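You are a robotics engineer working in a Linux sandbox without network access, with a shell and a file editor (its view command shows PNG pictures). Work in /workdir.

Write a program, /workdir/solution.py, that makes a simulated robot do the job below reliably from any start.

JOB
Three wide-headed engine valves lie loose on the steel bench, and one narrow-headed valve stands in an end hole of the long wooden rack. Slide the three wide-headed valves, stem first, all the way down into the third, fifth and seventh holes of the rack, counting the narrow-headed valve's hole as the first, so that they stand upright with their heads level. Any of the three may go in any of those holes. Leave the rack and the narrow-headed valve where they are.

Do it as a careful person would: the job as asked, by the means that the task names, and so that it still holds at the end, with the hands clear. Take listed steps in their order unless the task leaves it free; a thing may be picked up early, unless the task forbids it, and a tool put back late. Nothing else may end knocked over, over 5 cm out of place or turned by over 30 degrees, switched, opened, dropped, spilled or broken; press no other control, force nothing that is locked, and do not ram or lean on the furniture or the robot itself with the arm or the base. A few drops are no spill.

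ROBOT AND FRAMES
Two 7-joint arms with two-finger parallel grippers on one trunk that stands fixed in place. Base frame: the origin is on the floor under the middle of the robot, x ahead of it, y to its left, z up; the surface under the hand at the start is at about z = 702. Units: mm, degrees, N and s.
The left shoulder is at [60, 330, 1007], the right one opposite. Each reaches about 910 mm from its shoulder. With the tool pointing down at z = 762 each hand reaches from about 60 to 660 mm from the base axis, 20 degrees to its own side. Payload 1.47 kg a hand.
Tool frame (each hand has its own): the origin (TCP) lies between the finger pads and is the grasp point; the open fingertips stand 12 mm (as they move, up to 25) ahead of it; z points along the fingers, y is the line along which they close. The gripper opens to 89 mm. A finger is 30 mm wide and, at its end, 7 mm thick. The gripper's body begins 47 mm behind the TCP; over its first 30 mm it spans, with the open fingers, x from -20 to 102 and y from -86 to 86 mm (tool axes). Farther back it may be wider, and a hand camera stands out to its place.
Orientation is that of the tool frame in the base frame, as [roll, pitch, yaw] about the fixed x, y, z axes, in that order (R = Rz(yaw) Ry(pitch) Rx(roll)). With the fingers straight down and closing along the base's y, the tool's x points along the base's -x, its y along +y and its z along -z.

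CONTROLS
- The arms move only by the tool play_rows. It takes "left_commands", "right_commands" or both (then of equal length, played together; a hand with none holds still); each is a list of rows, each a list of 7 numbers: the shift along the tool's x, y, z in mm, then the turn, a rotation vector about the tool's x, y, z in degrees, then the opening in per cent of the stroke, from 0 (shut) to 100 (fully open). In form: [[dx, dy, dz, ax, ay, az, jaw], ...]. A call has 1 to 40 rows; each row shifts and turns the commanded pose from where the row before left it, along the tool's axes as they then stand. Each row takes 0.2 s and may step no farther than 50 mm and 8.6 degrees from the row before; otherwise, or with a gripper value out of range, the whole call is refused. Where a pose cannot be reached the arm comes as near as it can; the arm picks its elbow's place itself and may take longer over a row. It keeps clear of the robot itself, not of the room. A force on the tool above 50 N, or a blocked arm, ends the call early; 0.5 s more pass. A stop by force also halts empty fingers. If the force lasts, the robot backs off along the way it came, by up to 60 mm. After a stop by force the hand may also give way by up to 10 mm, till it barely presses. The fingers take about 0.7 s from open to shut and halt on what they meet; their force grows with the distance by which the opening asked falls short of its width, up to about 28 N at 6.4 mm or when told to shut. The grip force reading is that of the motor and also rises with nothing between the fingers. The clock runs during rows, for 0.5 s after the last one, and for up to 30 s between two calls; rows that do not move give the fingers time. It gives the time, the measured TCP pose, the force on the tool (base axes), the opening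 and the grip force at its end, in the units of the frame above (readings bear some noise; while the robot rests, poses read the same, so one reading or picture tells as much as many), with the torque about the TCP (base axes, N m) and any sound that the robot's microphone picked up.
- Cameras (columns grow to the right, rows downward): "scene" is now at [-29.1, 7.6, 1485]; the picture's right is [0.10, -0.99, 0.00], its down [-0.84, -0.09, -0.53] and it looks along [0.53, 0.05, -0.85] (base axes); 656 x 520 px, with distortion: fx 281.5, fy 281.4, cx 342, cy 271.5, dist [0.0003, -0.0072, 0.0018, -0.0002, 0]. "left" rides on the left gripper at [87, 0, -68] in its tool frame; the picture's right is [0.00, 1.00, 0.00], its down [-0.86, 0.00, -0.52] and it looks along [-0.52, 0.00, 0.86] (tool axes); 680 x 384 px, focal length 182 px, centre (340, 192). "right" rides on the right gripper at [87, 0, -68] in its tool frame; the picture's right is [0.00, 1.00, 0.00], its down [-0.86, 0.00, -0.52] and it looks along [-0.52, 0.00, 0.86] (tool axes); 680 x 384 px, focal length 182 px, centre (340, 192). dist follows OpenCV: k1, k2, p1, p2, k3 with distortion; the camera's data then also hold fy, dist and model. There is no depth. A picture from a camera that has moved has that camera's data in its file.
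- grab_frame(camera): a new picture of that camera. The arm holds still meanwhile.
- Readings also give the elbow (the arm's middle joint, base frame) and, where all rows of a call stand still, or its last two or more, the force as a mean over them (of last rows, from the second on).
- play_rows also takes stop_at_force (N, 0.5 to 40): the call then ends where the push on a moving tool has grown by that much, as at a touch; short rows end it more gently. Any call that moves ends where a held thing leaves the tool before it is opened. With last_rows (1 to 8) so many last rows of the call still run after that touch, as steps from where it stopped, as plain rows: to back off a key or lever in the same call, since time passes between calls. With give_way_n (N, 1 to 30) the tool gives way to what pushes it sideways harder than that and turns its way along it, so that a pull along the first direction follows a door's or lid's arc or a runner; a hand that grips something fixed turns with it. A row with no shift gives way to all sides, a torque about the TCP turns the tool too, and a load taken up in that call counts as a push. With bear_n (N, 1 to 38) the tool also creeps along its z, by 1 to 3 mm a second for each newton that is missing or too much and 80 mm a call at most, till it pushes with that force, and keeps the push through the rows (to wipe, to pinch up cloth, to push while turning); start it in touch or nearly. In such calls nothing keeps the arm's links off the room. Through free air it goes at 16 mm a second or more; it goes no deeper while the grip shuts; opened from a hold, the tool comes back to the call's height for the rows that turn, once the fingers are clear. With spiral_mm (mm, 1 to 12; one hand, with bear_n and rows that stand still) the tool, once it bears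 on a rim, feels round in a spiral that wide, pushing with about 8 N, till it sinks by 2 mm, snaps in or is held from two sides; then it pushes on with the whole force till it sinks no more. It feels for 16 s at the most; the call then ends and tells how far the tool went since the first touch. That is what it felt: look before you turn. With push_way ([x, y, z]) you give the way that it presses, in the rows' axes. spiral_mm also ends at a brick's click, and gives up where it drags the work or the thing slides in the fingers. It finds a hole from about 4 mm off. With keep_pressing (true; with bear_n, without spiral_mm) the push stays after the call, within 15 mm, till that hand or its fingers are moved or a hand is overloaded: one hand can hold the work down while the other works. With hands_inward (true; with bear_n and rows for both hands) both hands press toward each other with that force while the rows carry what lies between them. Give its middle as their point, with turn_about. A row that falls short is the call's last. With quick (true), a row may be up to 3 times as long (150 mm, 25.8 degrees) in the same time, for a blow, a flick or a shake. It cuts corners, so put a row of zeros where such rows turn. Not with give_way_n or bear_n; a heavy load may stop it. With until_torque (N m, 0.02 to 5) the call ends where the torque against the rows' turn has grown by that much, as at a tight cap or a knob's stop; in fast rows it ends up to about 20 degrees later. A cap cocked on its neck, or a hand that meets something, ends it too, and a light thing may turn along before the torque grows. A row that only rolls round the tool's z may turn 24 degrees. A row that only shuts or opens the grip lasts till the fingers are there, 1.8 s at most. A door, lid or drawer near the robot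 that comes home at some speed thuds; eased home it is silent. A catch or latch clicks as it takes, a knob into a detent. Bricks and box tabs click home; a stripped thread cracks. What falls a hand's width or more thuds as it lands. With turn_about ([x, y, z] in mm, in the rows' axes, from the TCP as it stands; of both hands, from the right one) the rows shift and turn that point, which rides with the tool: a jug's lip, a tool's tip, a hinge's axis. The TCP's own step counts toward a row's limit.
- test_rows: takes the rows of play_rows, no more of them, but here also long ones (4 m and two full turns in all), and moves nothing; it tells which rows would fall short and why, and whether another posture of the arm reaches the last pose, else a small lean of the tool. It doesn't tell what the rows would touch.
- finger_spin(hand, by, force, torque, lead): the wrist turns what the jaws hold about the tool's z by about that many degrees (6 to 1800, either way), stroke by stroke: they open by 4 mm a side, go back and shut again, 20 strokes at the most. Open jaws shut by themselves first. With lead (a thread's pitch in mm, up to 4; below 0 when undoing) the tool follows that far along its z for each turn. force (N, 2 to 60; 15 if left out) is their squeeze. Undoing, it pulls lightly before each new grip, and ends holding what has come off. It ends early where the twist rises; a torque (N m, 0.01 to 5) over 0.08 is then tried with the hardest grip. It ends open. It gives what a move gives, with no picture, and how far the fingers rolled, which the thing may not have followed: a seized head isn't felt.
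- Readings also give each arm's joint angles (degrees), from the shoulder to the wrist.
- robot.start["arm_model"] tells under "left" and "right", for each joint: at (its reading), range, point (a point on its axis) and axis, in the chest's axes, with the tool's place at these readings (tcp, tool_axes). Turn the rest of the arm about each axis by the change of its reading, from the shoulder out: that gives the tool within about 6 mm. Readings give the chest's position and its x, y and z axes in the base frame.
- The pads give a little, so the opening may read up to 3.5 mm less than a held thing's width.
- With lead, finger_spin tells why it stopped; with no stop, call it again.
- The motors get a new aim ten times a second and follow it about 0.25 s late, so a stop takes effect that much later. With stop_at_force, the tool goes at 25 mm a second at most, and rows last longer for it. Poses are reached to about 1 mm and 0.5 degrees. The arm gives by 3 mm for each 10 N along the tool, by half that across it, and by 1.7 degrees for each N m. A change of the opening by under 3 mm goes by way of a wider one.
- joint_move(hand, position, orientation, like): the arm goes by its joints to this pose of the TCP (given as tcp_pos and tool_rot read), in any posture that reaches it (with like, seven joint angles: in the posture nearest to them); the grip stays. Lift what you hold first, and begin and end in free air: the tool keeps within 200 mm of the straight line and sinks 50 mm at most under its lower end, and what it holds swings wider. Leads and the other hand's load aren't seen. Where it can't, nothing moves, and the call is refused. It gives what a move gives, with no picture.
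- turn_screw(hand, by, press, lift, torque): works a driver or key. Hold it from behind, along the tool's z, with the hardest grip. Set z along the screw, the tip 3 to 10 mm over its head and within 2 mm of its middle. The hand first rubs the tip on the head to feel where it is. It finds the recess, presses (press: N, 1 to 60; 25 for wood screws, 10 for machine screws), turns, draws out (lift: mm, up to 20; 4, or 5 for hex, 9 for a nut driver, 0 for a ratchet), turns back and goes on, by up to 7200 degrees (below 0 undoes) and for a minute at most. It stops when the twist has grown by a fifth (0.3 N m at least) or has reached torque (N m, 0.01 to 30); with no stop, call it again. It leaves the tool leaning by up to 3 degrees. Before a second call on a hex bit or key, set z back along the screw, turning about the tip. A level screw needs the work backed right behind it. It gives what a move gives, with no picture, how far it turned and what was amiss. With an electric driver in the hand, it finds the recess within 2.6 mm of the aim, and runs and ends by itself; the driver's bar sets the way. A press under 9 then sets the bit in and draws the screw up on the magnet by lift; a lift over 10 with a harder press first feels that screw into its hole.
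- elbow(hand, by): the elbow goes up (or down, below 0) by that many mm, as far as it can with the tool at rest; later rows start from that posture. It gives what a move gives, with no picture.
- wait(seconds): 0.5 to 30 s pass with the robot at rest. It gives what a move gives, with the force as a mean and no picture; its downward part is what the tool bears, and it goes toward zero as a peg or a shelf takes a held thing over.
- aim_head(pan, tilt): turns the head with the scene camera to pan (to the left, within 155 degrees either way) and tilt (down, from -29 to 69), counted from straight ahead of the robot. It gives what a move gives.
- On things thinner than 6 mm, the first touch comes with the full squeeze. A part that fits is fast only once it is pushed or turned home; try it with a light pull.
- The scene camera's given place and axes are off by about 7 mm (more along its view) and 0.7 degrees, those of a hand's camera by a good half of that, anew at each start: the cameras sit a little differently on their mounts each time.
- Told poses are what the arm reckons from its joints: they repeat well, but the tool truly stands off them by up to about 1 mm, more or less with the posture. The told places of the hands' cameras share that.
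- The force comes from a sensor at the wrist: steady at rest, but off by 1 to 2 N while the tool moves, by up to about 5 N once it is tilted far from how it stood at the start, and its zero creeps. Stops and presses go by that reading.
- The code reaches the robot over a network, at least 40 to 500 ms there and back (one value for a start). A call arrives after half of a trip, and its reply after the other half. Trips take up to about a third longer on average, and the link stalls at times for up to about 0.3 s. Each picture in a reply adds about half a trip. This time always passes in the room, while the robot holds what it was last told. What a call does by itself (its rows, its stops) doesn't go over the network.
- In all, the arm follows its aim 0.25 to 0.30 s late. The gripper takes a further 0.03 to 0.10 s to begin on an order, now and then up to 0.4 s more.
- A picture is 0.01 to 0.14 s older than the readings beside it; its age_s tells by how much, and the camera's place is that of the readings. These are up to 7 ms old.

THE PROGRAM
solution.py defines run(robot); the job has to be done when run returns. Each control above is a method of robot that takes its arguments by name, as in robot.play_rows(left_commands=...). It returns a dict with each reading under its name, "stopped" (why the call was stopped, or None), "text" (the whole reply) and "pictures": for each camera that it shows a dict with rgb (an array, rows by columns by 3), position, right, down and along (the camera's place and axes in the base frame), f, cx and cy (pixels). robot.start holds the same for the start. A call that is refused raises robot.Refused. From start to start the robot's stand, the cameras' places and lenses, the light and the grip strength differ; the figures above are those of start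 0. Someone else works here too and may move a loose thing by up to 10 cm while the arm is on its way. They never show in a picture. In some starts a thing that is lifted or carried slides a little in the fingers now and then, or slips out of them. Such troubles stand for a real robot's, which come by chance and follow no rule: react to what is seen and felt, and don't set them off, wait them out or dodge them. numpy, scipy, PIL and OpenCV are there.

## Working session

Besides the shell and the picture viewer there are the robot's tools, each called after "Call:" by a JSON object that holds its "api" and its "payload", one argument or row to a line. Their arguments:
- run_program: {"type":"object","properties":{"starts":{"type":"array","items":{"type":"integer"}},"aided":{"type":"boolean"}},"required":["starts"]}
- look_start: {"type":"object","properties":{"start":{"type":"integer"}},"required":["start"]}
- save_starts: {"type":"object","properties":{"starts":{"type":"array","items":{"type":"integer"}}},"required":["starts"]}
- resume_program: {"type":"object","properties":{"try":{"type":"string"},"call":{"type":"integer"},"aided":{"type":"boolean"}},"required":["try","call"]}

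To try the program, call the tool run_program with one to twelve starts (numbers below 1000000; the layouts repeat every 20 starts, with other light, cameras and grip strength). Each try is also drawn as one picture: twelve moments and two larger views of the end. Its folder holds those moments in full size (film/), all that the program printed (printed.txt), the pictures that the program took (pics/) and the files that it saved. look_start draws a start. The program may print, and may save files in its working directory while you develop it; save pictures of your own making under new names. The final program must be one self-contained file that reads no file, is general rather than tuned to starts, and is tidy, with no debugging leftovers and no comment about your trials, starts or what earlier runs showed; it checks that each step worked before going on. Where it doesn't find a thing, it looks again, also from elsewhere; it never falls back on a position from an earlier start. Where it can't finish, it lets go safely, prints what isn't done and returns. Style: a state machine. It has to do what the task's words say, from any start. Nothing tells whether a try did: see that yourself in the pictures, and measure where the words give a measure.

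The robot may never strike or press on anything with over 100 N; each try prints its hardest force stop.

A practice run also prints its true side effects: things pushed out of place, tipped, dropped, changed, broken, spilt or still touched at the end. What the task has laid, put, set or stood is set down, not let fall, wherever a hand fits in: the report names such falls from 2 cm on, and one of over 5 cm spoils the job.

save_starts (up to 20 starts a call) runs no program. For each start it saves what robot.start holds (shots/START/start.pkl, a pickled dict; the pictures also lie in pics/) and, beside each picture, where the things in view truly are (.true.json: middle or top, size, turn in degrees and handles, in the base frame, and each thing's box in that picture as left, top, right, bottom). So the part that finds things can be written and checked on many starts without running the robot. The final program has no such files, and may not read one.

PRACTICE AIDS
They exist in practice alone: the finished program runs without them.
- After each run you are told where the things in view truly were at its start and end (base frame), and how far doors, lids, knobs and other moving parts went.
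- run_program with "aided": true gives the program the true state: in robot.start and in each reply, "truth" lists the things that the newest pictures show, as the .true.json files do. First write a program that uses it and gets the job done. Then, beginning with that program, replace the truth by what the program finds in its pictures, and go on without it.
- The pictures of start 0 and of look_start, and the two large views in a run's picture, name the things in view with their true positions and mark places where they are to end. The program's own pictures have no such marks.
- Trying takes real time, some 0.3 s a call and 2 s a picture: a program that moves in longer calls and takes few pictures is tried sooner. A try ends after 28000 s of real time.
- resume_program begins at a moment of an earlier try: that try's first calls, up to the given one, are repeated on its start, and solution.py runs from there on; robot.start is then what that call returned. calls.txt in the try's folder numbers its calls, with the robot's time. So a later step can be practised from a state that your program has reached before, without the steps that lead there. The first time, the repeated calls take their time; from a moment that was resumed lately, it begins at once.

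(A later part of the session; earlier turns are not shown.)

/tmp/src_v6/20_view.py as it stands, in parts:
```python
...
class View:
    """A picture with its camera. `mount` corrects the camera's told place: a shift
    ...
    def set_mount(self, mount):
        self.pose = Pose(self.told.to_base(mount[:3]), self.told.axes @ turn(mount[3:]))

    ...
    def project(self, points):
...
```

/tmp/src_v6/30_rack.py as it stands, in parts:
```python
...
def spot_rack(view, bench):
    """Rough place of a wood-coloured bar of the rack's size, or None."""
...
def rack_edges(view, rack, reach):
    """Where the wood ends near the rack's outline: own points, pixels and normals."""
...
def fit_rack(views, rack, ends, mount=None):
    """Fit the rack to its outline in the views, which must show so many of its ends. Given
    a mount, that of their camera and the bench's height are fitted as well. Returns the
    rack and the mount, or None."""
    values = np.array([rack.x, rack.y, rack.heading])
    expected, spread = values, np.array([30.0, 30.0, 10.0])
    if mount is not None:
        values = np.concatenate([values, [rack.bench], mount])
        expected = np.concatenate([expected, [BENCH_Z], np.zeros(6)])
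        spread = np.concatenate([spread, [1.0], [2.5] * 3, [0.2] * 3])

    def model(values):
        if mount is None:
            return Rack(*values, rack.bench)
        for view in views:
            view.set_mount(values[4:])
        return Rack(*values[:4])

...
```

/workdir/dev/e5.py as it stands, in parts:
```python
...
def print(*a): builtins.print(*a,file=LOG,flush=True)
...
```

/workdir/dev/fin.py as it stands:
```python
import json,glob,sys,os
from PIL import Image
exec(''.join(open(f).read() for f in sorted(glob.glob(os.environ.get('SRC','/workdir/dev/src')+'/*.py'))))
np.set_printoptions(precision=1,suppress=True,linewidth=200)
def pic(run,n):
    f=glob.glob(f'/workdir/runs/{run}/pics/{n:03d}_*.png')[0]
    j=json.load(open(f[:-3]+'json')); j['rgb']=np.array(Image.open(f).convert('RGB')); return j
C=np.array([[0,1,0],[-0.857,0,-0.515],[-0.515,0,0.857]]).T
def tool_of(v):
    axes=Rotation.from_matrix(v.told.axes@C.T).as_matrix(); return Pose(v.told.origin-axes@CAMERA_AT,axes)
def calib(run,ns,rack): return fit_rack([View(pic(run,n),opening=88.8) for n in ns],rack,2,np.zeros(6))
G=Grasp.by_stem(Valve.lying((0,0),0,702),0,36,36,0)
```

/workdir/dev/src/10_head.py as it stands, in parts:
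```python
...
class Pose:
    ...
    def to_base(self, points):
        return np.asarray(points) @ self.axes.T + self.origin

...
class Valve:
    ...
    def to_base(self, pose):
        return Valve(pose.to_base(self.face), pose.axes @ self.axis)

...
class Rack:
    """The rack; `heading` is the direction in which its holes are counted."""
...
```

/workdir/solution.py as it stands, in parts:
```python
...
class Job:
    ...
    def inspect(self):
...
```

```bash
cd /workdir/dev; cat > t_bias.py <<'EOF'
exec(open('/workdir/dev/fin.py').read())
import re
def fit2(views, rack, bench_spread, bias_spread):
    values = np.array([rack.x, rack.y, rack.heading, 702, 0,0,0,0,0,0, 0.0])
    expected = values.copy(); spread = np.array([30,30,10,bench_spread,2.5,2.5,2.5,.2,.2,.2,bias_spread])
    def model(values):
        for view in views: view.set_mount(values[4:10])
        return Rack(*values[:4])
    def misses(values, edges):
        pose = model(values).pose
        return np.concatenate([np.sum((view.project(pose.to_base(points)) - found) * normals, 1) for view, (points, found, normals) in zip(views, edges)]) - values[10]
    def costs(values, edges, scale):
        miss = misses(values, edges)
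        robust = np.sign(miss) * scale * np.sqrt(np.log1p((miss / scale) ** 2))
        return np.concatenate([robust, (values - expected) / spread])
    for reach in (14, 7, 3, 3):
        edges = [rack_edges(view, model(values), reach) for view in views]
        values = least_squares(costs, values, args=(edges, reach / 5)).x
    m = misses(values, edges)
    return values, np.median(np.abs(m))
R = [(480,-52),(530,48),(480,-2)]
rows=[]
for run in sorted(glob.glob('/workdir/runs/0[23][0-9]_start1??')):
    run=os.path.basename(run)
    if run[:3] not in ('020','024','032','037','038'): continue
    fs = sorted(f for f in glob.glob(f'/workdir/runs/{run}/pics/*.png') if 'scene' not in f and '/000_' not in f)[:3]
    ns=[int(os.path.basename(f)[:3]) for f in fs]
    views=[View(pic(run,n),opening=88.8) for n in ns]
    rack=spot_rack(views[0],702)
    true=min(R,key=lambda r:np.hypot(r[0]-rack.x,r[1]-rack.y))
    out=run
    row=[]
    for bs,es in ((1,1e-4),(10,1e-4),(10,1),(.3,1e-4),(1,.5),(.4,.5)):
        v,med=fit2(views,rack,bs,es)
        out+=f' | {v[0]-true[0]:4.1f} {v[1]-true[1]:4.1f} {v[3]-702:4.1f} b{v[10]:5.2f}'
        row.append([v[0]-true[0],v[1]-true[1],v[3]-702,v[10],med])
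    rows.append(row); print(out,flush=True)
rows=np.array(rows); np.set_printoptions(precision=2)
print(rows.mean(0)); print(rows.std(0))
EOF
python3 t_bias.py
```

```text
020_start100 |  0.3  0.1  0.3 b 0.00 |  0.3  0.2  0.5 b 0.00 |  0.1  0.2  0.9 b 0.21 |  0.3  0.1  0.1 b 0.00 |  0.2  0.2  0.5 b 0.20 |  0.2  0.1  0.1 b 0.19
020_start101 |  0.0 -0.8 -0.6 b 0.00 |  0.0 -0.8 -1.1 b 0.00 | -0.0 -0.8 -1.0 b 0.04 |  0.0 -0.9 -0.1 b 0.00 | -0.0 -0.9 -0.5 b 0.04 | -0.0 -0.9 -0.2 b 0.05
020_start102 |  1.3  1.1  0.1 b 0.00 |  1.3  1.1  0.1 b 0.00 |  1.1  1.0  0.4 b 0.20 |  1.3  1.1  0.0 b 0.00 |  1.2  1.0  0.2 b 0.19 |  1.2  1.0  0.1 b 0.19
020_start103 |  0.1 -0.9 -0.2 b 0.00 |  0.1 -0.9 -0.3 b 0.00 |  0.0 -0.9 -0.1 b 0.13 |  0.1 -0.9 -0.0 b 0.00 |  0.0 -0.9 -0.1 b 0.13 |  0.0 -0.9 -0.0 b 0.13
020_start104 |  0.2  0.5 -1.4 b 0.00 |  0.2  0.6 -3.0 b 0.00 |  0.1  0.6 -2.6 b 0.15 |  0.2  0.3 -0.2 b 0.00 |  0.1  0.4 -1.2 b 0.16 |  0.1  0.3 -0.3 b 0.17
020_start105 | -0.4 -1.4 -0.9 b 0.00 | -0.4 -1.5 -1.7 b 0.00 | -0.6 -1.4 -1.2 b 0.22 | -0.4 -1.3 -0.1 b 0.00 | -0.6 -1.3 -0.6 b 0.23 | -0.6 -1.3 -0.2 b 0.23
024_start106 | -0.2 -0.3 -0.1 b 0.00 | -0.2 -0.3 -0.2 b 0.00 | -0.3 -0.3  0.1 b 0.17 | -0.2 -0.3 -0.0 b 0.00 | -0.3 -0.3  0.0 b 0.17 | -0.3 -0.3  0.0 b 0.17
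024_start107 |  0.2  0.2  0.6 b 0.00 |  0.2  0.1  1.1 b 0.00 |  0.0  0.1  1.5 b 0.20 |  0.2  0.2  0.1 b 0.00 |  0.0  0.2  0.8 b 0.18 |  0.1  0.3  0.2 b 0.17
024_start108 | -0.3 -0.3 -0.1 b 0.00 | -0.3 -0.3 -0.2 b 0.00 | -0.4 -0.3 -0.0 b 0.13 | -0.3 -0.3 -0.0 b 0.00 | -0.4 -0.3 -0.0 b 0.13 | -0.4 -0.3 -0.0 b 0.13
024_start109 |  0.6 -0.9 -0.3 b 0.00 |  0.6 -0.9 -0.6 b 0.00 |  0.5 -0.9 -0.3 b 0.17 |  0.6 -0.9 -0.1 b 0.00 |  0.5 -0.9 -0.2 b 0.17 |  0.5 -0.8 -0.0 b 0.17
024_start110 | -0.6  0.5 -0.2 b 0.00 | -0.6  0.5 -0.3 b 0.00 | -0.8  0.4  0.0 b 0.18 | -0.6  0.5 -0.0 b 0.00 | -0.8  0.4  0.0 b 0.18 | -0.8  0.4  0.0 b 0.18
024_start111 |  0.7 -0.5  0.2 b 0.00 |  0.7 -0.5  0.4 b 0.00 |  0.6 -0.4  0.7 b 0.18 |  0.7 -0.5  0.0 b 0.00 |  0.6 -0.5  0.4 b 0.17 |  0.6 -0.5  0.1 b 0.16
032_start112 | -0.3  0.5 -0.4 b 0.00 | -0.3  0.6 -0.8 b 0.00 | -0.4  0.5 -0.4 b 0.16 | -0.3  0.5 -0.1 b 0.00 | -0.4  0.5 -0.2 b 0.16 | -0.4  0.5 -0.1 b 0.16
032_start113 |  0.7 -0.1  0.3 b 0.00 |  0.7 -0.0  0.6 b 0.00 |  0.6  0.0  0.8 b 0.13 |  0.7 -0.1  0.1 b 0.00 |  0.6 -0.0  0.4 b 0.12 |  0.6 -0.1  0.1 b 0.11
032_start114 |  1.0 -0.3 -0.3 b 0.00 |  1.0 -0.3 -0.5 b 0.00 |  0.9 -0.3 -0.3 b 0.13 |  1.0 -0.3 -0.0 b 0.00 |  0.9 -0.3 -0.2 b 0.13 |  0.9 -0.3 -0.0 b 0.13
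032_start115 | -0.4 -0.1 -0.3 b 0.00 | -0.4 -0.1 -0.6 b 0.00 | -0.5 -0.1 -0.4 b 0.08 | -0.4 -0.0 -0.1 b 0.00 | -0.5 -0.1 -0.2 b 0.08 | -0.5 -0.0 -0.1 b 0.08
032_start116 | -1.0  0.5 -0.6 b 0.00 | -1.0  0.4 -1.0 b 0.00 | -1.2  0.5 -0.8 b 0.13 | -1.0  0.6 -0.1 b 0.00 | -1.2  0.5 -0.4 b 0.13 | -1.2  0.6 -0.1 b 0.14
032_start117 |  1.3 -0.2  0.0 b 0.00 |  1.3 -0.2  0.1 b 0.00 |  1.1 -0.2  0.3 b 0.14 |  1.3 -0.2  0.0 b 0.00 |  1.1 -0.2  0.1 b 0.13 |  1.1 -0.2  0.0 b 0.13
037_start118 |  0.0 -0.5 -0.2 b 0.00 |  0.0 -0.5 -0.3 b 0.00 | -0.1 -0.5 -0.2 b 0.11 |  0.0 -0.5 -0.0 b 0.00 | -0.1 -0.5 -0.1 b 0.11 | -0.1 -0.5 -0.0 b 0.11
037_start119 |  0.6 -0.5 -0.3 b 0.00 |  0.6 -0.5 -0.6 b 0.00 |  0.5 -0.5 -0.4 b 0.13 |  0.6 -0.4 -0.1 b 0.00 |  0.5 -0.5 -0.2 b 0.13 |  0.5 -0.4 -0.1 b 0.14
037_start120 | -1.0 -0.3 -0.7 b 0.00 | -1.0 -0.4 -1.3 b 0.00 | -1.0 -0.3 -1.2 b 0.10 | -1.0 -0.2 -0.1 b 0.00 | -1.0 -0.3 -0.6 b 0.11 | -1.1 -0.2 -0.2 b 0.11
037_start121 | -0.3  0.7 -0.5 b 0.00 | -0.3  0.8 -0.9 b 0.00 | -0.4  0.8 -0.7 b 0.12 | -0.3  0.7 -0.1 b 0.00 | -0.4  0.7 -0.4 b 0.12 | -0.4  0.7 -0.1 b 0.13
037_start122 |  0.3 -0.5 -0.9 b 0.00 |  0.3 -0.6 -1.7 b 0.00 |  0.2 -0.6 -1.5 b 0.11 |  0.3 -0.4 -0.2 b 0.00 |  0.2 -0.5 -0.8 b 0.11 |  0.2 -0.4 -0.2 b 0.12
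037_start123 |  1.0  0.5  0.1 b 0.00 |  1.0  0.5  0.3 b 0.00 |  0.8  0.6  0.5 b 0.17 |  1.0  0.5  0.0 b 0.00 |  0.9  0.5  0.3 b 0.16 |  0.9  0.5  0.1 b 0.16
038_start124 |  0.5 -1.3 -0.5 b 0.00 |  0.5 -1.2 -1.1 b 0.00 |  0.4 -1.2 -0.8 b 0.15 |  0.5 -1.3 -0.1 b 0.00 |  0.4 -1.3 -0.4 b 0.15 |  0.4 -1.3 -0.1 b 0.16
038_start125 | -0.3 -1.6 -0.3 b 0.00 | -0.3 -1.5 -0.6 b 0.00 | -0.3 -1.6 -0.4 b 0.10 | -0.3 -1.6 -0.1 b 0.00 | -0.4 -1.6 -0.2 b 0.10 | -0.4 -1.6 -0.1 b 0.10
038_start126 | -0.2 -0.7 -0.2 b 0.00 | -0.2 -0.7 -0.3 b 0.00 | -0.3 -0.7 -0.2 b 0.09 | -0.2 -0.7 -0.0 b 0.00 | -0.3 -0.7 -0.1 b 0.09 | -0.3 -0.7 -0.0 b 0.09
038_start127 |  0.1  0.3 -0.6 b 0.00 |  0.1  0.3 -1.1 b 0.00 | -0.1  0.3 -0.9 b 0.14 |  0.0  0.2 -0.1 b 0.00 | -0.1  0.3 -0.5 b 0.14 | -0.1  0.2 -0.1 b 0.14
038_start128 | -0.1  1.0 -0.4 b 0.00 | -0.1  1.1 -0.7 b 0.00 | -0.2  1.0 -0.5 b 0.12 | -0.1  1.0 -0.1 b 0.00 | -0.2  1.0 -0.3 b 0.12 | -0.2  1.0 -0.1 b 0.12
038_start129 |  2.1 -1.0  0.1 b 0.00 |  2.1 -1.0  0.2 b 0.00 |  2.0 -1.0  0.4 b 0.16 |  2.1 -1.1  0.0 b 0.00 |  2.0 -1.0  0.2 b 0.15 |  2.0 -1.0  0.1 b 0.15
[[ 0.21 -0.21 -0.27  0.    0.12]
 [ 0.21 -0.21 -0.52  0.    0.12]
 [ 0.08 -0.2  -0.27  0.14  0.13]
 [ 0.2  -0.21 -0.05  0.    0.12]
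 [ 0.08 -0.2  -0.14  0.14  0.13]
 [ 0.08 -0.2  -0.04  0.14  0.13]]
[[0.69 0.68 0.4  0.   0.02]
 [0.68 0.7  0.79 0.   0.02]
 [0.67 0.68 0.8  0.04 0.02]
 [0.69 0.67 0.07 0.   0.02]
 [0.68 0.67 0.41 0.04 0.02]
 [0.68 0.67 0.12 0.04 0.02]]
```

```bash
cd /workdir/dev; python3 - <<'EOF'
exec(open('/workdir/dev/ed.py').read())
import inspect
print(inspect.getsource(sub) if False else open('/workdir/dev/ed.py').read())
EOF
sed -i 's/spread = np.concatenate(\[spread, \[1.0\], \[2.5\] \* 3, \[0.2\] \* 3\])/spread = np.concatenate([spread, [0.5], [2.5] * 3, [0.2] * 3])/' src/30_rack.py; grep -n "spread = np.conc" src/30_rack.py
./build.sh final; cp ../solution.py final_v8.py
python3 - <<'EOF'
import ast,re,collections
s=open('/workdir/solution.py').read(); t=ast.parse(s)
names=set()
for n in ast.walk(t):
    if isinstance(n,(ast.FunctionDef,ast.ClassDef)): names.add(n.name)
for n in t.body:
    if isinstance(n,ast.Assign):
        for x in ast.walk(n.targets[0]):
            if isinstance(x,ast.Name): names.add(x.id)
    if isinstance(n,(ast.Import,ast.ImportFrom)):
        for a in n.names: names.add(a.asname or a.name)
for n in ast.walk(t):
    if isinstance(n,ast.Attribute) and isinstance(n.ctx,ast.Store): names.add(n.attr)
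print('used once:',[n for n in names if len(re.findall(r'\b'+n+r'\b',s))<2])
print('long:',[i for i,l in enumerate(s.splitlines()) if len(l)>100])
print([l for l in s.splitlines() if re.search(r'open\(|truth|print\(|start \d|trial',l)])
EOF
```

```text
def sub(f,a,b):
    s=open('/workdir/dev/src/'+f).read(); assert s.count(a)==1,(f,a,s.count(a)); open('/workdir/dev/src/'+f,'w').write(s.replace(a,b))
def between(f,a,b,new):
    s=open('/workdir/dev/src/'+f).read(); i=s.index(a); j=s.index(b,i); open('/workdir/dev/src/'+f,'w').write(s[:i]+new+s[j:])

71:        spread = np.concatenate([spread, [0.5], [2.5] * 3, [0.2] * 3])
1748 ../solution.py
used once: []
long: []
['def ways_into_open(grasp, rack, obstacles):', '            ways = ways_into_open(grasp, self.rack, obstacles)', '    def move_into_open(self):', '            print(f"Not done: no valve stands in hole {number}.", *self.troubles[-1:])', '            print(f"Not done: the valve in hole {number} leans.", *self.troubles[-1:])', '            print("Done: the three wide-headed valves stand in holes 3, 5 and 7.")']
```

Call:
{"api": "run_program", "payload": {
  "starts": [130,131,132,133,134,135]
}}

```text
start 130: the program ran to its end; ended at 320 s after 159 calls; force stops 0; side effects: none; picture: runs/041_start130/film.png
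truly, at the start (base frame, mm): inlet valve middle [404.0, 167.0, 714.0], turned -64.0 degrees; rack hole 3 top [530.0, 120.0, 710.0], turned 180.0 degrees; inlet valve middle [404.0, 47.0, 714.0], turned -64.0 degrees; rack hole 5 top [530.0, 24.0, 710.0], turned 180.0 degrees; inlet valve middle [404.0, -73.0, 714.0], turned -64.0 degrees; rack hole 7 top [530.0, -72.0, 710.0], turned 180.0 degrees; cream rag middle [802.0, -121.0, 838.0], its own corners [[813.0, -70.0, 820.0], [744.0, -95.0, 843.0], [789.0, -161.0, 815.0], [851.0, -125.0, 834.0]], 53% lying open; second valve guide middle [832.0, -169.0, 839.0], slid to 0.0 (shut 0.0, open 1.0); third valve guide middle [837.0, -218.0, 839.0], slid to 0.0 (shut 0.0, open 1.0); exhaust valve middle [530.0, 216.0, 775.0], turned 180.0 degrees; fourth valve guide middle [843.0, -266.0, 839.0], slid to 0.0 (shut 0.0, open 1.0); fifth valve guide middle [848.0, -315.0, 839.0], slid to 0.0 (shut 0.0, open 1.0); cylinder head middle [854.0, -285.0, 806.0], turned -174.0 degrees; valve stem seal middle [584.0, 346.0, 712.0], turned 180.0 degrees; valve stem seal middle [599.0, 370.0, 712.0], turned 180.0 degrees; valve stem seal middle [584.0, 394.0, 712.0], turned 180.0 degrees
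truly, at the end (base frame, mm): inlet valve middle [531.0, 120.0, 775.0], turned 172.0 degrees; rack hole 3 top [530.0, 120.0, 710.0], turned 180.0 degrees; inlet valve middle [531.0, 23.0, 775.0], turned -41.0 degrees; rack hole 5 top [530.0, 24.0, 710.0], turned 180.0 degrees; inlet valve middle [529.0, -72.0, 775.0], turned 147.0 degrees; rack hole 7 top [530.0, -72.0, 710.0], turned 180.0 degrees; exhaust valve middle [530.0, 216.0, 775.0], turned 180.0 degrees; wooden valve rack middle [530.0, 48.0, 727.0], turned 180.0 degrees; cam bearing cap middle [615.0, 125.0, 713.0], turned 180.0 degrees; cam bearing cap middle [617.0, 167.0, 713.0], turned 179.0 degrees; cam bearing cap middle [613.0, 209.0, 713.0], turned 179.0 degrees; cam bearing cap middle [618.0, 251.0, 713.0], turned -179.0 degrees; wire hook middle [610.0, -525.0, 704.0], turned -155.0 degrees; cam bearing cap middle [616.0, 293.0, 713.0], turned -178.0 degrees; spring retainer middle [720.0, 192.0, 710.0], turned 180.0 degrees; cream rag middle [802.0, -121.0, 838.0], its own corners [[813.0, -70.0, 820.0], [744.0, -95.0, 843.0], [789.0, -161.0, 815.0], [851.0, -125.0, 834.0]], 53% lying open
truly, parts that move: second valve guide slides from 0 (shut) to 1 (open) mm: 0 at the start, 0 to 0 on the way, 0 at the end; third valve guide slides from 0 (shut) to 1 (open) mm: 0 at the start, 0 to 0 on the way, 0 at the end; fourth valve guide slides from 0 (shut) to 1 (open) mm: 0 at the start, 0 to 0 on the way, 0 at the end; fifth valve guide slides from 0 (shut) to 1 (open) mm: 0 at the start, 0 to 0 on the way, 0 at the end; sixth valve guide slides from 0 (shut) to 1 (open) mm: 0 at the start, 0 to 0 on the way, 0 at the end
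Done: the three wide-headed valves stand in holes 3, 5 and 7.

start 131: the program ran to its end; ended at 2672 s after 996 calls; force stops 0; side effects: none; picture: runs/041_start131/film.png
truly, at the start (base frame, mm): inlet valve middle [354.0, 117.0, 714.0], turned -64.0 degrees; rack hole 3 top [480.0, 70.0, 710.0], turned 180.0 degrees; inlet valve middle [354.0, -3.0, 714.0], turned -64.0 degrees; rack hole 5 top [480.0, -26.0, 710.0], turned 180.0 degrees; inlet valve middle [354.0, -123.0, 714.0], turned -64.0 degrees; rack hole 7 top [480.0, -122.0, 710.0], turned 180.0 degrees; exhaust valve middle [480.0, 166.0, 775.0], turned 180.0 degrees; cream rag middle [752.0, -171.0, 838.0], its own corners [[763.0, -120.0, 820.0], [694.0, -145.0, 843.0], [739.0, -211.0, 815.0], [801.0, -175.0, 834.0]], 53% lying open; second valve guide middle [782.0, -219.0, 839.0], slid to 0.0 (shut 0.0, open 1.0); third valve guide middle [787.0, -268.0, 839.0], slid to 0.0 (shut 0.0, open 1.0); cam bearing cap middle [568.0, 201.0, 713.0], turned -179.0 degrees; fourth valve guide middle [793.0, -316.0, 839.0], slid to 0.0 (shut 0.0, open 1.0); cam bearing cap middle [566.0, 243.0, 713.0], turned -178.0 degrees; cam bearing cap middle [563.0, 159.0, 713.0], turned 179.0 degrees; cam bearing cap middle [567.0, 117.0, 713.0], turned 179.0 degrees; valve stem seal middle [565.0, 296.0, 712.0], turned 180.0 degrees
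truly, at the end (base frame, mm): inlet valve middle [356.0, -100.0, 714.0], turned -71.0 degrees; rack hole 3 top [480.0, 70.0, 710.0], turned 180.0 degrees; inlet valve middle [480.0, -27.0, 775.0], turned 146.0 degrees; rack hole 5 top [480.0, -26.0, 710.0], turned 180.0 degrees; inlet valve middle [481.0, -123.0, 775.0], turned 147.0 degrees; wooden valve rack middle [480.0, -2.0, 727.0], turned 180.0 degrees; wire brush middle [530.0, 525.0, 722.0], turned -90.0 degrees; valve stem seal middle [534.0, 344.0, 712.0], turned 180.0 degrees; exhaust valve middle [480.0, 166.0, 775.0], turned 180.0 degrees; valve stem seal middle [549.0, 320.0, 712.0], turned 180.0 degrees; valve stem seal middle [565.0, 344.0, 712.0], turned 180.0 degrees; valve stem seal middle [534.0, 296.0, 712.0], turned 180.0 degrees; seal tray middle [565.0, 320.0, 709.0], turned 180.0 degrees; valve stem seal middle [581.0, 320.0, 712.0], turned 180.0 degrees; valve stem seal middle [565.0, 296.0, 712.0], turned 180.0 degrees; valve stem seal middle [596.0, 344.0, 712.0], turned 180.0 degrees
truly, parts that move: second valve guide slides from 0 (shut) to 1 (open) mm: 0 at the start, 0 to 0 on the way, 0 at the end; third valve guide slides from 0 (shut) to 1 (open) mm: 0 at the start, 0 to 0 on the way, 0 at the end; fourth valve guide slides from 0 (shut) to 1 (open) mm: 0 at the start, 0 to 0 on the way, 0 at the end; fifth valve guide slides from 0 (shut) to 1 (open) mm: 0 at the start, 0 to 0 on the way, 0 at the end; sixth valve guide slides from 0 (shut) to 1 (open) mm: 0 at the start, 0 to 0 on the way, 0 at the end; seventh valve guide slides from 0 (shut) to 1 (open) mm: 0 at the start, 0 to 0 on the way, 0 at the end
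Not done: no valve stands in hole 3. the valve is not between the fingers

start 132: the program ran to its end; ended at 261 s after 139 calls; force stops 0; side effects: none; picture: runs/041_start132/film.png
truly, at the start (base frame, mm): inlet valve middle [404.0, 167.0, 714.0], turned -64.0 degrees; rack hole 3 top [530.0, 120.0, 710.0], turned 180.0 degrees; inlet valve middle [404.0, 47.0, 714.0], turned -64.0 degrees; rack hole 5 top [530.0, 24.0, 710.0], turned 180.0 degrees; inlet valve middle [404.0, -73.0, 714.0], turned -64.0 degrees; rack hole 7 top [530.0, -72.0, 710.0], turned 180.0 degrees; exhaust valve middle [530.0, 216.0, 775.0], turned 180.0 degrees; cream rag middle [802.0, -121.0, 838.0], its own corners [[813.0, -70.0, 820.0], [744.0, -95.0, 843.0], [789.0, -161.0, 815.0], [851.0, -125.0, 834.0]], 53% lying open; second valve guide middle [832.0, -169.0, 839.0], slid to 0.0 (shut 0.0, open 1.0); third valve guide middle [837.0, -218.0, 839.0], slid to 0.0 (shut 0.0, open 1.0); fourth valve guide middle [843.0, -266.0, 839.0], slid to 0.0 (shut 0.0, open 1.0); fifth valve guide middle [848.0, -315.0, 839.0], slid to 0.0 (shut 0.0, open 1.0); cylinder head middle [854.0, -285.0, 806.0], turned -174.0 degrees; sixth valve guide middle [853.0, -364.0, 839.0], slid to 0.0 (shut 0.0, open 1.0); valve stem seal middle [584.0, 346.0, 712.0], turned 180.0 degrees; cam bearing cap middle [616.0, 293.0, 713.0], turned -178.0 degrees
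truly, at the end (base frame, mm): inlet valve middle [531.0, 119.0, 775.0], turned 177.0 degrees; rack hole 3 top [530.0, 120.0, 710.0], turned 180.0 degrees; inlet valve middle [531.0, 24.0, 775.0], turned 179.0 degrees; rack hole 5 top [530.0, 24.0, 710.0], turned 180.0 degrees; inlet valve middle [529.0, -72.0, 775.0], turned 147.0 degrees; rack hole 7 top [530.0, -72.0, 710.0], turned 180.0 degrees; exhaust valve middle [530.0, 216.0, 775.0], turned 180.0 degrees; wooden valve rack middle [530.0, 48.0, 727.0], turned 180.0 degrees; cam bearing cap middle [615.0, 125.0, 713.0], turned 180.0 degrees; cam bearing cap middle [617.0, 167.0, 713.0], turned 179.0 degrees; cam bearing cap middle [613.0, 209.0, 713.0], turned 179.0 degrees; cam bearing cap middle [618.0, 251.0, 713.0], turned -179.0 degrees; wire hook middle [610.0, -525.0, 704.0], turned -155.0 degrees; cam bearing cap middle [616.0, 293.0, 713.0], turned -178.0 degrees; spring retainer middle [720.0, 192.0, 710.0], turned 180.0 degrees; cream rag middle [802.0, -121.0, 838.0], its own corners [[813.0, -70.0, 820.0], [744.0, -95.0, 843.0], [789.0, -161.0, 815.0], [851.0, -125.0, 834.0]], 53% lying open
truly, parts that move: second valve guide slides from 0 (shut) to 1 (open) mm: 0 at the start, 0 to 0 on the way, 0 at the end; third valve guide slides from 0 (shut) to 1 (open) mm: 0 at the start, 0 to 0 on the way, 0 at the end; fourth valve guide slides from 0 (shut) to 1 (open) mm: 0 at the start, 0 to 0 on the way, 0 at the end; fifth valve guide slides from 0 (shut) to 1 (open) mm: 0 at the start, 0 to 0 on the way, 0 at the end; sixth valve guide slides from 0 (shut) to 1 (open) mm: 0 at the start, 0 to 0 on the way, 0 at the end
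Done: the three wide-headed valves stand in holes 3, 5 and 7.

start 133: the program ran to its end; ended at 268 s after 115 calls; force stops 0; side effects: none; picture: runs/041_start133/film.png
truly, at the start (base frame, mm): inlet valve middle [354.0, 117.0, 714.0], turned -64.0 degrees; rack hole 3 top [480.0, 70.0, 710.0], turned 180.0 degrees; inlet valve middle [354.0, -3.0, 714.0], turned -64.0 degrees; rack hole 5 top [480.0, -26.0, 710.0], turned 180.0 degrees; inlet valve middle [354.0, -123.0, 714.0], turned -64.0 degrees; rack hole 7 top [480.0, -122.0, 710.0], turned 180.0 degrees; exhaust valve middle [480.0, 166.0, 775.0], turned 180.0 degrees; fourth valve guide middle [793.0, -316.0, 839.0], slid to 0.0 (shut 0.0, open 1.0); third valve guide middle [787.0, -267.0, 839.0], slid to 0.0 (shut 0.0, open 1.0); fifth valve guide middle [798.0, -365.0, 839.0], slid to 0.0 (shut 0.0, open 1.0); second valve guide middle [782.0, -219.0, 839.0], slid to 0.0 (shut 0.0, open 1.0); cream rag middle [752.0, -171.0, 838.0], its own corners [[763.0, -120.0, 820.0], [694.0, -145.0, 843.0], [739.0, -211.0, 815.0], [801.0, -175.0, 834.0]], 53% lying open; sixth valve guide middle [803.0, -414.0, 839.0], slid to 0.0 (shut 0.0, open 1.0); cylinder head middle [804.0, -335.0, 806.0], turned -174.0 degrees; seventh valve guide middle [808.0, -461.0, 839.0], slid to 0.0 (shut 0.0, open 1.0); wooden valve rack middle [480.0, -2.0, 727.0], turned 180.0 degrees
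truly, at the end (base frame, mm): inlet valve middle [481.0, 70.0, 775.0], turned 179.0 degrees; rack hole 3 top [480.0, 70.0, 710.0], turned 180.0 degrees; inlet valve middle [480.0, -26.0, 775.0], turned 148.0 degrees; rack hole 5 top [480.0, -26.0, 710.0], turned 180.0 degrees; inlet valve middle [480.0, -123.0, 775.0], turned 149.0 degrees; rack hole 7 top [480.0, -122.0, 710.0], turned 180.0 degrees; exhaust valve middle [480.0, 166.0, 775.0], turned 180.0 degrees; wooden valve rack middle [480.0, -2.0, 727.0], turned 180.0 degrees; cam bearing cap middle [565.0, 75.0, 713.0], turned 180.0 degrees; cam bearing cap middle [567.0, 117.0, 713.0], turned 179.0 degrees; cam bearing cap middle [563.0, 159.0, 713.0], turned 179.0 degrees; cam bearing cap middle [568.0, 201.0, 713.0], turned -179.0 degrees; wire hook middle [560.0, -575.0, 704.0], turned -155.0 degrees; cam bearing cap middle [565.0, 243.0, 713.0], turned -178.0 degrees; spring retainer middle [670.0, 142.0, 710.0], turned -180.0 degrees; cream rag middle [752.0, -171.0, 838.0], its own corners [[763.0, -120.0, 820.0], [694.0, -145.0, 843.0], [739.0, -211.0, 815.0], [801.0, -175.0, 834.0]], 53% lying open
truly, parts that move: fourth valve guide slides from 0 (shut) to 1 (open) mm: 0 at the start, 0 to 0 on the way, 0 at the end; third valve guide slides from 0 (shut) to 1 (open) mm: 0 at the start, 0 to 0 on the way, 0 at the end; fifth valve guide slides from 0 (shut) to 1 (open) mm: 0 at the start, 0 to 0 on the way, 0 at the end; second valve guide slides from 0 (shut) to 1 (open) mm: 0 at the start, 0 to 0 on the way, 0 at the end; sixth valve guide slides from 0 (shut) to 1 (open) mm: 0 at the start, 0 to 0 on the way, 0 at the end; seventh valve guide slides from 0 (shut) to 1 (open) mm: 0 at the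 start, 0 to 0 on the way, 0 at the end
Done: the three wide-headed valves stand in holes 3, 5 and 7.

start 134: the program ran to its end; ended at 621 s after 250 calls; force stops 0; side effects: retainer tipped; retainer was pushed out of place; picture: runs/041_start134/film.png
truly, at the start (base frame, mm): inlet valve middle [354.0, 117.0, 714.0], turned -64.0 degrees; rack hole 3 top [480.0, 70.0, 710.0], turned 180.0 degrees; inlet valve middle [354.0, -3.0, 714.0], turned -64.0 degrees; rack hole 5 top [480.0, -26.0, 710.0], turned 180.0 degrees; inlet valve middle [354.0, -123.0, 714.0], turned -64.0 degrees; rack hole 7 top [480.0, -122.0, 710.0], turned 180.0 degrees; exhaust valve middle [480.0, 166.0, 775.0], turned 180.0 degrees; cam bearing cap middle [563.0, 159.0, 713.0], turned 179.0 degrees; cam bearing cap middle [567.0, 117.0, 713.0], turned 179.0 degrees; cam bearing cap middle [568.0, 201.0, 713.0], turned -179.0 degrees; cam bearing cap middle [565.0, 75.0, 713.0], turned 180.0 degrees; cam bearing cap middle [566.0, 243.0, 713.0], turned -178.0 degrees; wooden valve rack middle [480.0, -2.0, 727.0], turned 180.0 degrees; spring retainer middle [670.0, 142.0, 710.0], turned 180.0 degrees; spring retainer middle [668.0, 187.0, 710.0], turned 180.0 degrees; valve stem seal middle [534.0, 296.0, 712.0], turned 180.0 degrees
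truly, at the end (base frame, mm): inlet valve middle [481.0, 69.0, 775.0], turned 179.0 degrees; rack hole 3 top [480.0, 70.0, 710.0], turned 180.0 degrees; inlet valve middle [691.0, 161.0, 718.0], turned 97.0 degrees; rack hole 5 top [480.0, -26.0, 710.0], turned 180.0 degrees; inlet valve middle [481.0, -123.0, 775.0], turned 145.0 degrees; rack hole 7 top [480.0, -122.0, 710.0], turned 180.0 degrees; exhaust valve middle [480.0, 166.0, 775.0], turned 180.0 degrees; cam bearing cap middle [567.0, 116.0, 713.0], turned 178.0 degrees; cam bearing cap middle [565.0, 75.0, 713.0], turned 180.0 degrees; cam bearing cap middle [563.0, 159.0, 713.0], turned 179.0 degrees; cam bearing cap middle [568.0, 201.0, 713.0], turned -179.0 degrees; wooden valve rack middle [480.0, -2.0, 727.0], turned 180.0 degrees; spring retainer middle [670.0, 142.0, 710.0], turned 180.0 degrees; spring retainer middle [668.0, 187.0, 710.0], turned 180.0 degrees; cam bearing cap middle [566.0, 243.0, 713.0], turned -178.0 degrees; spring retainer middle [725.0, 143.0, 710.0], turned 174.0 degrees
truly, parts that move: third valve guide slides from 0 (shut) to 1 (open) mm: 0 at the start, 0 to 0 on the way, 0 at the end; fourth valve guide slides from 0 (shut) to 1 (open) mm: 0 at the start, 0 to 0 on the way, 0 at the end; second valve guide slides from 0 (shut) to 1 (open) mm: 0 at the start, 0 to 0 on the way, 0 at the end; fifth valve guide slides from 0 (shut) to 1 (open) mm: 0 at the start, 0 to 0 on the way, 0 at the end; sixth valve guide slides from 0 (shut) to 1 (open) mm: 0 at the start, 0 to 0 on the way, 0 at the end; seventh valve guide slides from 0 (shut) to 1 (open) mm: 0 at the start, 0 to 0 on the way, 0 at the end
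Not done: no valve stands in hole 5. no loose valve was found that a hand can take

start 135: the program ran to its end; ended at 275 s after 115 calls; force stops 0; side effects: none; picture: runs/041_start135/film.png
truly, at the start (base frame, mm): inlet valve middle [354.0, 117.0, 714.0], turned -64.0 degrees; rack hole 3 top [480.0, 70.0, 710.0], turned 180.0 degrees; inlet valve middle [354.0, -3.0, 714.0], turned -64.0 degrees; rack hole 5 top [480.0, -26.0, 710.0], turned 180.0 degrees; inlet valve middle [354.0, -123.0, 714.0], turned -64.0 degrees; rack hole 7 top [480.0, -122.0, 710.0], turned 180.0 degrees; exhaust valve middle [480.0, 166.0, 775.0], turned 180.0 degrees; cam bearing cap middle [563.0, 159.0, 713.0], turned 179.0 degrees; cam bearing cap middle [568.0, 201.0, 713.0], turned -179.0 degrees; cam bearing cap middle [566.0, 243.0, 713.0], turned -178.0 degrees; cam bearing cap middle [567.0, 117.0, 713.0], turned 179.0 degrees; valve stem seal middle [534.0, 296.0, 712.0], turned 180.0 degrees; cream rag middle [752.0, -171.0, 838.0], its own corners [[763.0, -120.0, 820.0], [694.0, -145.0, 843.0], [739.0, -211.0, 815.0], [801.0, -175.0, 834.0]], 53% lying open; valve stem seal middle [565.0, 296.0, 712.0], turned 180.0 degrees; cam bearing cap middle [565.0, 75.0, 713.0], turned 180.0 degrees; valve stem seal middle [549.0, 320.0, 712.0], turned 180.0 degrees
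truly, at the end (base frame, mm): inlet valve middle [480.0, 70.0, 775.0], turned -178.0 degrees; rack hole 3 top [480.0, 70.0, 710.0], turned 180.0 degrees; inlet valve middle [481.0, -26.0, 775.0], turned 148.0 degrees; rack hole 5 top [480.0, -26.0, 710.0], turned 180.0 degrees; inlet valve middle [480.0, -122.0, 775.0], turned 147.0 degrees; rack hole 7 top [480.0, -122.0, 710.0], turned 180.0 degrees; exhaust valve middle [480.0, 166.0, 775.0], turned 180.0 degrees; wooden valve rack middle [480.0, -2.0, 727.0], turned 180.0 degrees; wire brush middle [530.0, 525.0, 722.0], turned -90.0 degrees; cam bearing cap middle [565.0, 75.0, 713.0], turned 180.0 degrees; cam bearing cap middle [567.0, 117.0, 713.0], turned 179.0 degrees; valve stem seal middle [534.0, 344.0, 712.0], turned 180.0 degrees; cam bearing cap middle [563.0, 159.0, 713.0], turned 179.0 degrees; valve stem seal middle [549.0, 320.0, 712.0], turned 180.0 degrees; valve stem seal middle [565.0, 344.0, 712.0], turned 180.0 degrees; valve stem seal middle [534.0, 296.0, 712.0], turned 180.0 degrees
truly, parts that move: second valve guide slides from 0 (shut) to 1 (open) mm: 0 at the start, 0 to 0 on the way, 0 at the end; third valve guide slides from 0 (shut) to 1 (open) mm: 0 at the start, 0 to 0 on the way, 0 at the end; fourth valve guide slides from 0 (shut) to 1 (open) mm: 0 at the start, 0 to 0 on the way, 0 at the end; fifth valve guide slides from 0 (shut) to 1 (open) mm: 0 at the start, 0 to 0 on the way, 0 at the end
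Done: the three wide-headed valves stand in holes 3, 5 and 7.
```

```bash
cd /workdir/runs; cat 041_start131/printed.txt | head; ls 041_start131/pics/*.png | wc -l; awk '{printf "%s:%s:%s ", $1,$2,substr($4,1,2)}' 041_start131/calls.txt | cut -c1-4500; echo; echo; awk '{printf "%s:%s:%s ", $1,$2,substr($4,1,2)}' 041_start134/calls.txt
```

```text
Not done: no valve stands in hole 3. the valve is not between the fingers
256
1:3.4:jo 2:4.1:pl 3:6.2:jo 4:7.0:pl 5:8.1:ai 6:8.1:gr 7:9.3:pl 8:11.6:jo 9:12.4:pl 10:12.5:gr 11:15.5:jo 12:16.2:pl 13:16.3:gr 14:18.9:jo 15:19.6:pl 16:19.7:gr 17:21.7:jo 18:22.5:pl 19:22.6:gr 20:28.4:pl 21:31.9:jo 22:32.7:pl 23:32.7:te 24:40.2:pl 25:40.3:gr 26:43.4:te 27:48.2:pl 28:48.2:gr 29:50.5:pl 30:54.0:jo 31:54.8:pl 32:54.9:gr 33:62.8:jo 34:63.6:pl 35:63.6:gr 36:71.4:jo 37:72.2:pl 38:72.2:gr 39:78.2:jo 40:78.9:pl 41:79.0:gr 42:86.7:jo 43:87.4:pl 44:87.6:gr 45:92.8:jo 46:93.5:pl 47:93.6:gr 48:98.1:pl 49:100.5:jo 50:101.3:pl 51:101.3:te 52:108.8:pl 53:108.9:gr 54:111.0:te 55:115.8:pl 56:115.8:gr 57:118.1:pl 58:121.5:jo 59:122.2:pl 60:122.3:gr 61:130.1:jo 62:130.9:pl 63:130.9:gr 64:138.0:jo 65:138.8:pl 66:138.8:gr 67:144.2:jo 68:145.0:pl 69:145.0:gr 70:152.9:jo 71:153.7:pl 72:153.8:gr 73:159.0:jo 74:159.8:pl 75:159.8:gr 76:165.3:pl 77:168.1:jo 78:168.8:pl 79:168.9:te 80:173.5:pl 81:173.5:gr 82:177.6:te 83:179.0:pl 84:179.1:gr 85:182.9:pl 86:187.3:jo 87:188.1:pl 88:188.9:te 89:200.0:pl 90:201.4:pl 91:205.6:pl 92:207.7:pl 93:208.9:pl 94:210.7:pl 95:212.7:pl 96:214.5:jo 97:215.3:pl 98:215.4:gr 99:224.2:jo 100:225.0:pl 101:225.1:gr 102:232.9:jo 103:233.7:pl 104:233.8:gr 105:239.6:jo 106:240.4:pl 107:240.4:gr 108:248.0:jo 109:248.8:pl 110:248.8:gr 111:254.6:jo 112:255.4:pl 113:255.4:gr 114:260.4:pl 115:263.1:jo 116:264.0:pl 117:264.0:te 118:271.6:pl 119:271.6:gr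 120:274.2:te 121:278.9:pl 122:279.0:gr 123:280.2:pl 124:287.4:pl 125:287.4:gr 126:291.9:pl 127:292.0:gr 128:293.3:pl 129:293.3:gr 130:299.6:pl 131:300.6:pl 132:300.6:gr 133:302.7:pl 134:304.3:pl 135:304.3:gr 136:306.3:pl 137:308.2:pl 138:311.7:jo 139:312.5:pl 140:312.6:gr 141:321.9:jo 142:322.7:pl 143:322.7:gr 144:333.8:jo 145:334.6:pl 146:334.6:gr 147:341.3:jo 148:342.1:pl 149:342.1:gr 150:353.6:jo 151:354.4:pl 152:354.4:gr 153:362.6:jo 154:363.3:pl 155:363.4:gr 156:370.0:pl 157:371.9:jo 158:372.7:pl 159:372.7:te 160:380.2:pl 161:380.3:gr 162:384.9:te 163:389.7:pl 164:389.7:gr 165:391.9:pl 166:395.5:jo 167:396.3:pl 168:396.3:gr 169:405.1:jo 170:405.9:pl 171:405.9:gr 172:417.7:jo 173:418.5:pl 174:418.5:gr 175:425.5:jo 176:426.3:pl 177:426.3:gr 178:437.5:jo 179:438.2:pl 180:438.3:gr 181:446.2:jo 182:446.9:pl 183:447.0:gr 184:453.3:pl 185:455.8:jo 186:456.6:pl 187:456.7:te 188:461.2:pl 189:461.3:gr 190:465.3:pl 191:468.8:jo 192:469.5:pl 193:469.9:te 194:481.0:pl 195:482.4:pl 196:486.5:pl 197:488.5:pl 198:489.7:pl 199:491.2:pl 200:493.2:pl 201:494.8:jo 202:495.6:pl 203:495.7:gr 204:504.5:jo 205:505.3:pl 206:505.4:gr 207:516.4:jo 208:517.2:pl 209:517.3:gr 210:523.7:jo 211:524.5:pl 212:524.5:gr 213:533.5:jo 214:534.3:pl 215:534.4:gr 216:540.7:jo 217:541.5:pl 218:541.6:gr 219:547.5:pl 220:550.1:jo 221:550.9:pl 222:550.9:te 223:558.4:pl 224:558.5:gr 225:562.5:te 226:567.3:pl 227:567.3:gr 228:568.8:pl 229:576.1:pl 230:576.2:gr 231:579.2:pl 232:579.3:gr 233:580.6:pl 234:580.7:gr 235:586.9:pl 236:587.9:pl 237:587.9:gr 238:589.8:pl 239:591.4:pl 240:591.4:gr 241:593.3:pl 242:595.3:pl 243:597.7:jo 244:598.5:pl 245:598.6:gr 246:608.6:jo 247:609.4:pl 248:609.4:gr 249:619.7:jo 250:620.5:pl 251:620.5:gr 252:628.2:jo 253:628.9:pl 254:629.0:gr 255:639.1:jo 256:640.0:pl 257:640.0:gr 258:648.0:jo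 259:648.8:pl 260:648.8:gr 261:658.8:jo 262:659.5:pl 263:660.5:pl 264:662.8:jo 265:663.5:pl 266:663.6:gr 267:666.6:jo 268:667.4:pl 269:667.6:gr 270:670.2:jo 271:671.0:pl 272:671.0:gr 273:672.2:jo 274:672.9:pl 275:673.0:gr 276:683.9:jo 277:684.6:pl 278:684.7:gr 279:694.7:jo 280:695.5:pl 281:695.5:gr 282:702.7:jo 283:703.4:pl 284:703.5:gr 285:713.1:jo 286:713.9:pl 287:714.0:gr 288:721.4:jo 289:722.1:pl 290:722.2:gr 291:729.0:pl 292:731.9:jo 293:732.6:pl 294:732.7:te 295:740.2:pl 296:740.3:gr 297:744.1:te 298:748.9:pl 299:748.9:gr 300:751.2:pl 301:754.9:jo 302:755.7:pl 303:755.7:gr 304:766.2:jo 305:767.0:pl 306:767.0:gr 307:776.9:jo 308:777.7:pl 309:777.8:gr 310:784.3:jo 311:785.1:pl 312:785.2:gr 313:793.6:jo 314:794.4:pl 315:794.5:gr 316:803.0:jo 317:803.8:pl 318:803.8:gr 319:812.4:jo 320:813.2:pl 321:814.2:pl 322:816.5:jo 323:817.3:pl 324:817.4:te 325:824.9:pl 326:824.9:gr 327:829.2:te 328:834.0:pl 329:834.0:gr 330:836.2:pl 331:839.8:jo 332:840.6:pl 333:840.6:gr 334:849.1:jo 335:849.9:pl 336:849.9:gr 337:859.0:jo 338:859.8:pl 339:859.9:gr 340:867.7:jo 341:868.5:pl 342:868.5:gr 343:878.7:jo 344:879.5:pl 345:879.6:gr 346:886.5:jo 347:887.2:pl 348:887.3:gr 349:893.9:pl 350:895.8:jo 351:896.5:pl 352:896.6:te 353:901.1:pl 354:901.2:gr 355:907.0:pl 356:911.2:jo 357:911.9:pl 358:912.1:te 359:923.2


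1:3.7:jo 2:5.3:pl 3:9.5:jo 4:10.3:pl 5:11.4:ai 6:11.5:gr 7:12.7:pl 8:15.0:jo 9:15.8:pl 10:15.8:gr 11:18.9:jo 12:19.7:pl 13:19.8:gr 14:22.8:jo 15:23.6:pl 16:23.6:gr 17:25.3:jo 18:26.1:pl 19:26.1:gr 20:32.3:pl 21:35.9:jo 22:36.7:pl 23:36.8:te 24:44.3:pl 25:44.4:gr 26:46.4:te 27:51.2:pl 28:51.3:gr 29:52.7:pl 30:60.1:pl 31:60.2:gr 32:62.9:pl 33:64.7:pl 34:66.3:pl 35:69.4:jo 36:70.2:pl 37:70.2:gr 38:79.3:jo 39:80.2:pl 40:80.2:gr 41:89.7:jo 42:90.5:pl 43:90.5:gr 44:96.3:jo 45:97.1:pl 46:97.2:gr 47:105.9:jo 48:106.7:pl 49:106.8:gr 50:113.7:jo 51:114.5:pl 52:114.6:gr 53:119.7:pl 54:122.2:jo 55:123.0:pl 56:123.0:te 57:130.6:pl 58:130.6:gr 59:132.6:te 60:137.4:pl 61:137.5:gr 62:139.0:pl 63:146.4:pl 64:146.4:gr 65:149.6:pl 66:149.6:gr 67:150.9:pl 68:151.0:gr 69:157.0:pl 70:158.0:pl 71:158.1:gr 72:160.2:pl 73:161.8:pl 74:161.9:gr 75:163.8:pl 76:165.6:pl 77:168.2:jo 78:169.0:pl 79:169.0:gr 80:179.2:jo 81:180.0:pl 82:180.0:gr 83:188.1:jo 84:188.9:pl 85:188.9:gr 86:196.2:jo 87:197.0:pl 88:197.1:gr 89:206.9:jo 90:207.7:pl 91:207.8:gr 92:216.2:jo 93:217.0:pl 94:217.0:gr 95:225.0:jo 96:225.8:pl 97:226.8:pl 98:229.3:jo 99:230.1:pl 100:230.1:gr 101:233.3:jo 102:234.1:pl 103:234.2:gr 104:237.8:jo 105:238.6:pl 106:238.6:gr 107:239.9:jo 108:240.7:pl 109:240.8:gr 110:248.9:jo 111:249.8:pl 112:249.8:gr 113:257.5:jo 114:258.3:pl 115:258.3:gr 116:264.8:jo 117:265.6:pl 118:265.6:gr 119:276.1:jo 120:276.9:pl 121:277.0:gr 122:283.8:jo 123:284.6:pl 124:284.7:gr 125:293.1:pl 126:295.0:jo 127:295.8:pl 128:295.9:te 129:303.4:pl 130:303.5:gr 131:307.8:te 132:312.6:pl 133:312.7:gr 134:314.2:pl 135:321.4:pl 136:321.4:gr 137:324.6:pl 138:324.6:gr 139:325.9:pl 140:326.0:gr 141:332.3:pl 142:333.3:pl 143:333.3:gr 144:335.5:pl 145:337.1:pl 146:337.2:gr 147:339.0:pl 148:340.4:pl 149:343.2:pl 150:343.3:gr 151:344.6:pl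 152:344.7:gr 153:351.1:pl 154:352.1:pl 155:352.1:gr 156:354.4:pl 157:356.0:pl 158:356.0:gr 159:357.8:pl 160:359.2:pl 161:362.0:pl 162:362.1:gr 163:363.4:pl 164:363.5:gr 165:369.8:pl 166:370.8:pl 167:370.8:gr 168:373.0:pl 169:374.6:pl 170:374.7:gr 171:376.8:pl 172:378.8:pl 173:381.9:jo 174:382.7:pl 175:382.8:gr 176:394.2:jo 177:395.0:pl 178:395.1:gr 179:402.0:jo 180:402.8:pl 181:402.9:gr 182:410.2:jo 183:411.0:pl 184:411.1:gr 185:421.1:jo 186:421.9:pl 187:422.0:gr 188:429.8:jo 189:430.6:pl 190:430.7:gr 191:440.2:jo 192:441.0:pl 193:445.3:jo 194:446.1:pl 195:446.2:gr 196:456.7:jo 197:457.5:pl 198:457.6:gr 199:464.6:jo 200:465.4:pl 201:465.5:gr 202:472.6:jo 203:473.5:pl 204:473.5:gr 205:483.1:jo 206:483.9:pl 207:484.0:gr 208:493.4:jo 209:494.2:pl 210:494.3:gr 211:503.1:jo 212:503.9:pl 213:508.7:jo 214:509.5:pl 215:509.6:gr 216:518.0:jo 217:518.8:pl 218:518.9:gr 219:526.5:jo 220:527.4:pl 221:527.4:gr 222:533.7:jo 223:534.5:pl 224:534.5:gr 225:545.0:jo 226:545.9:pl 227:545.9:gr 228:552.6:jo 229:553.4:pl 230:553.5:gr 231:563.5:jo 232:564.3:pl 233:568.6:jo 234:569.4:pl 235:569.4:gr 236:579.1:jo 237:579.9:pl 238:580.0:gr 239:588.7:jo 240:589.5:pl 241:589.6:gr 242:597.8:jo 243:598.6:pl 244:598.7:gr 245:608.8:jo 246:609.6:pl 247:609.7:gr 248:620.2:jo 249:621.0:pl 250:621.0:gr 
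```

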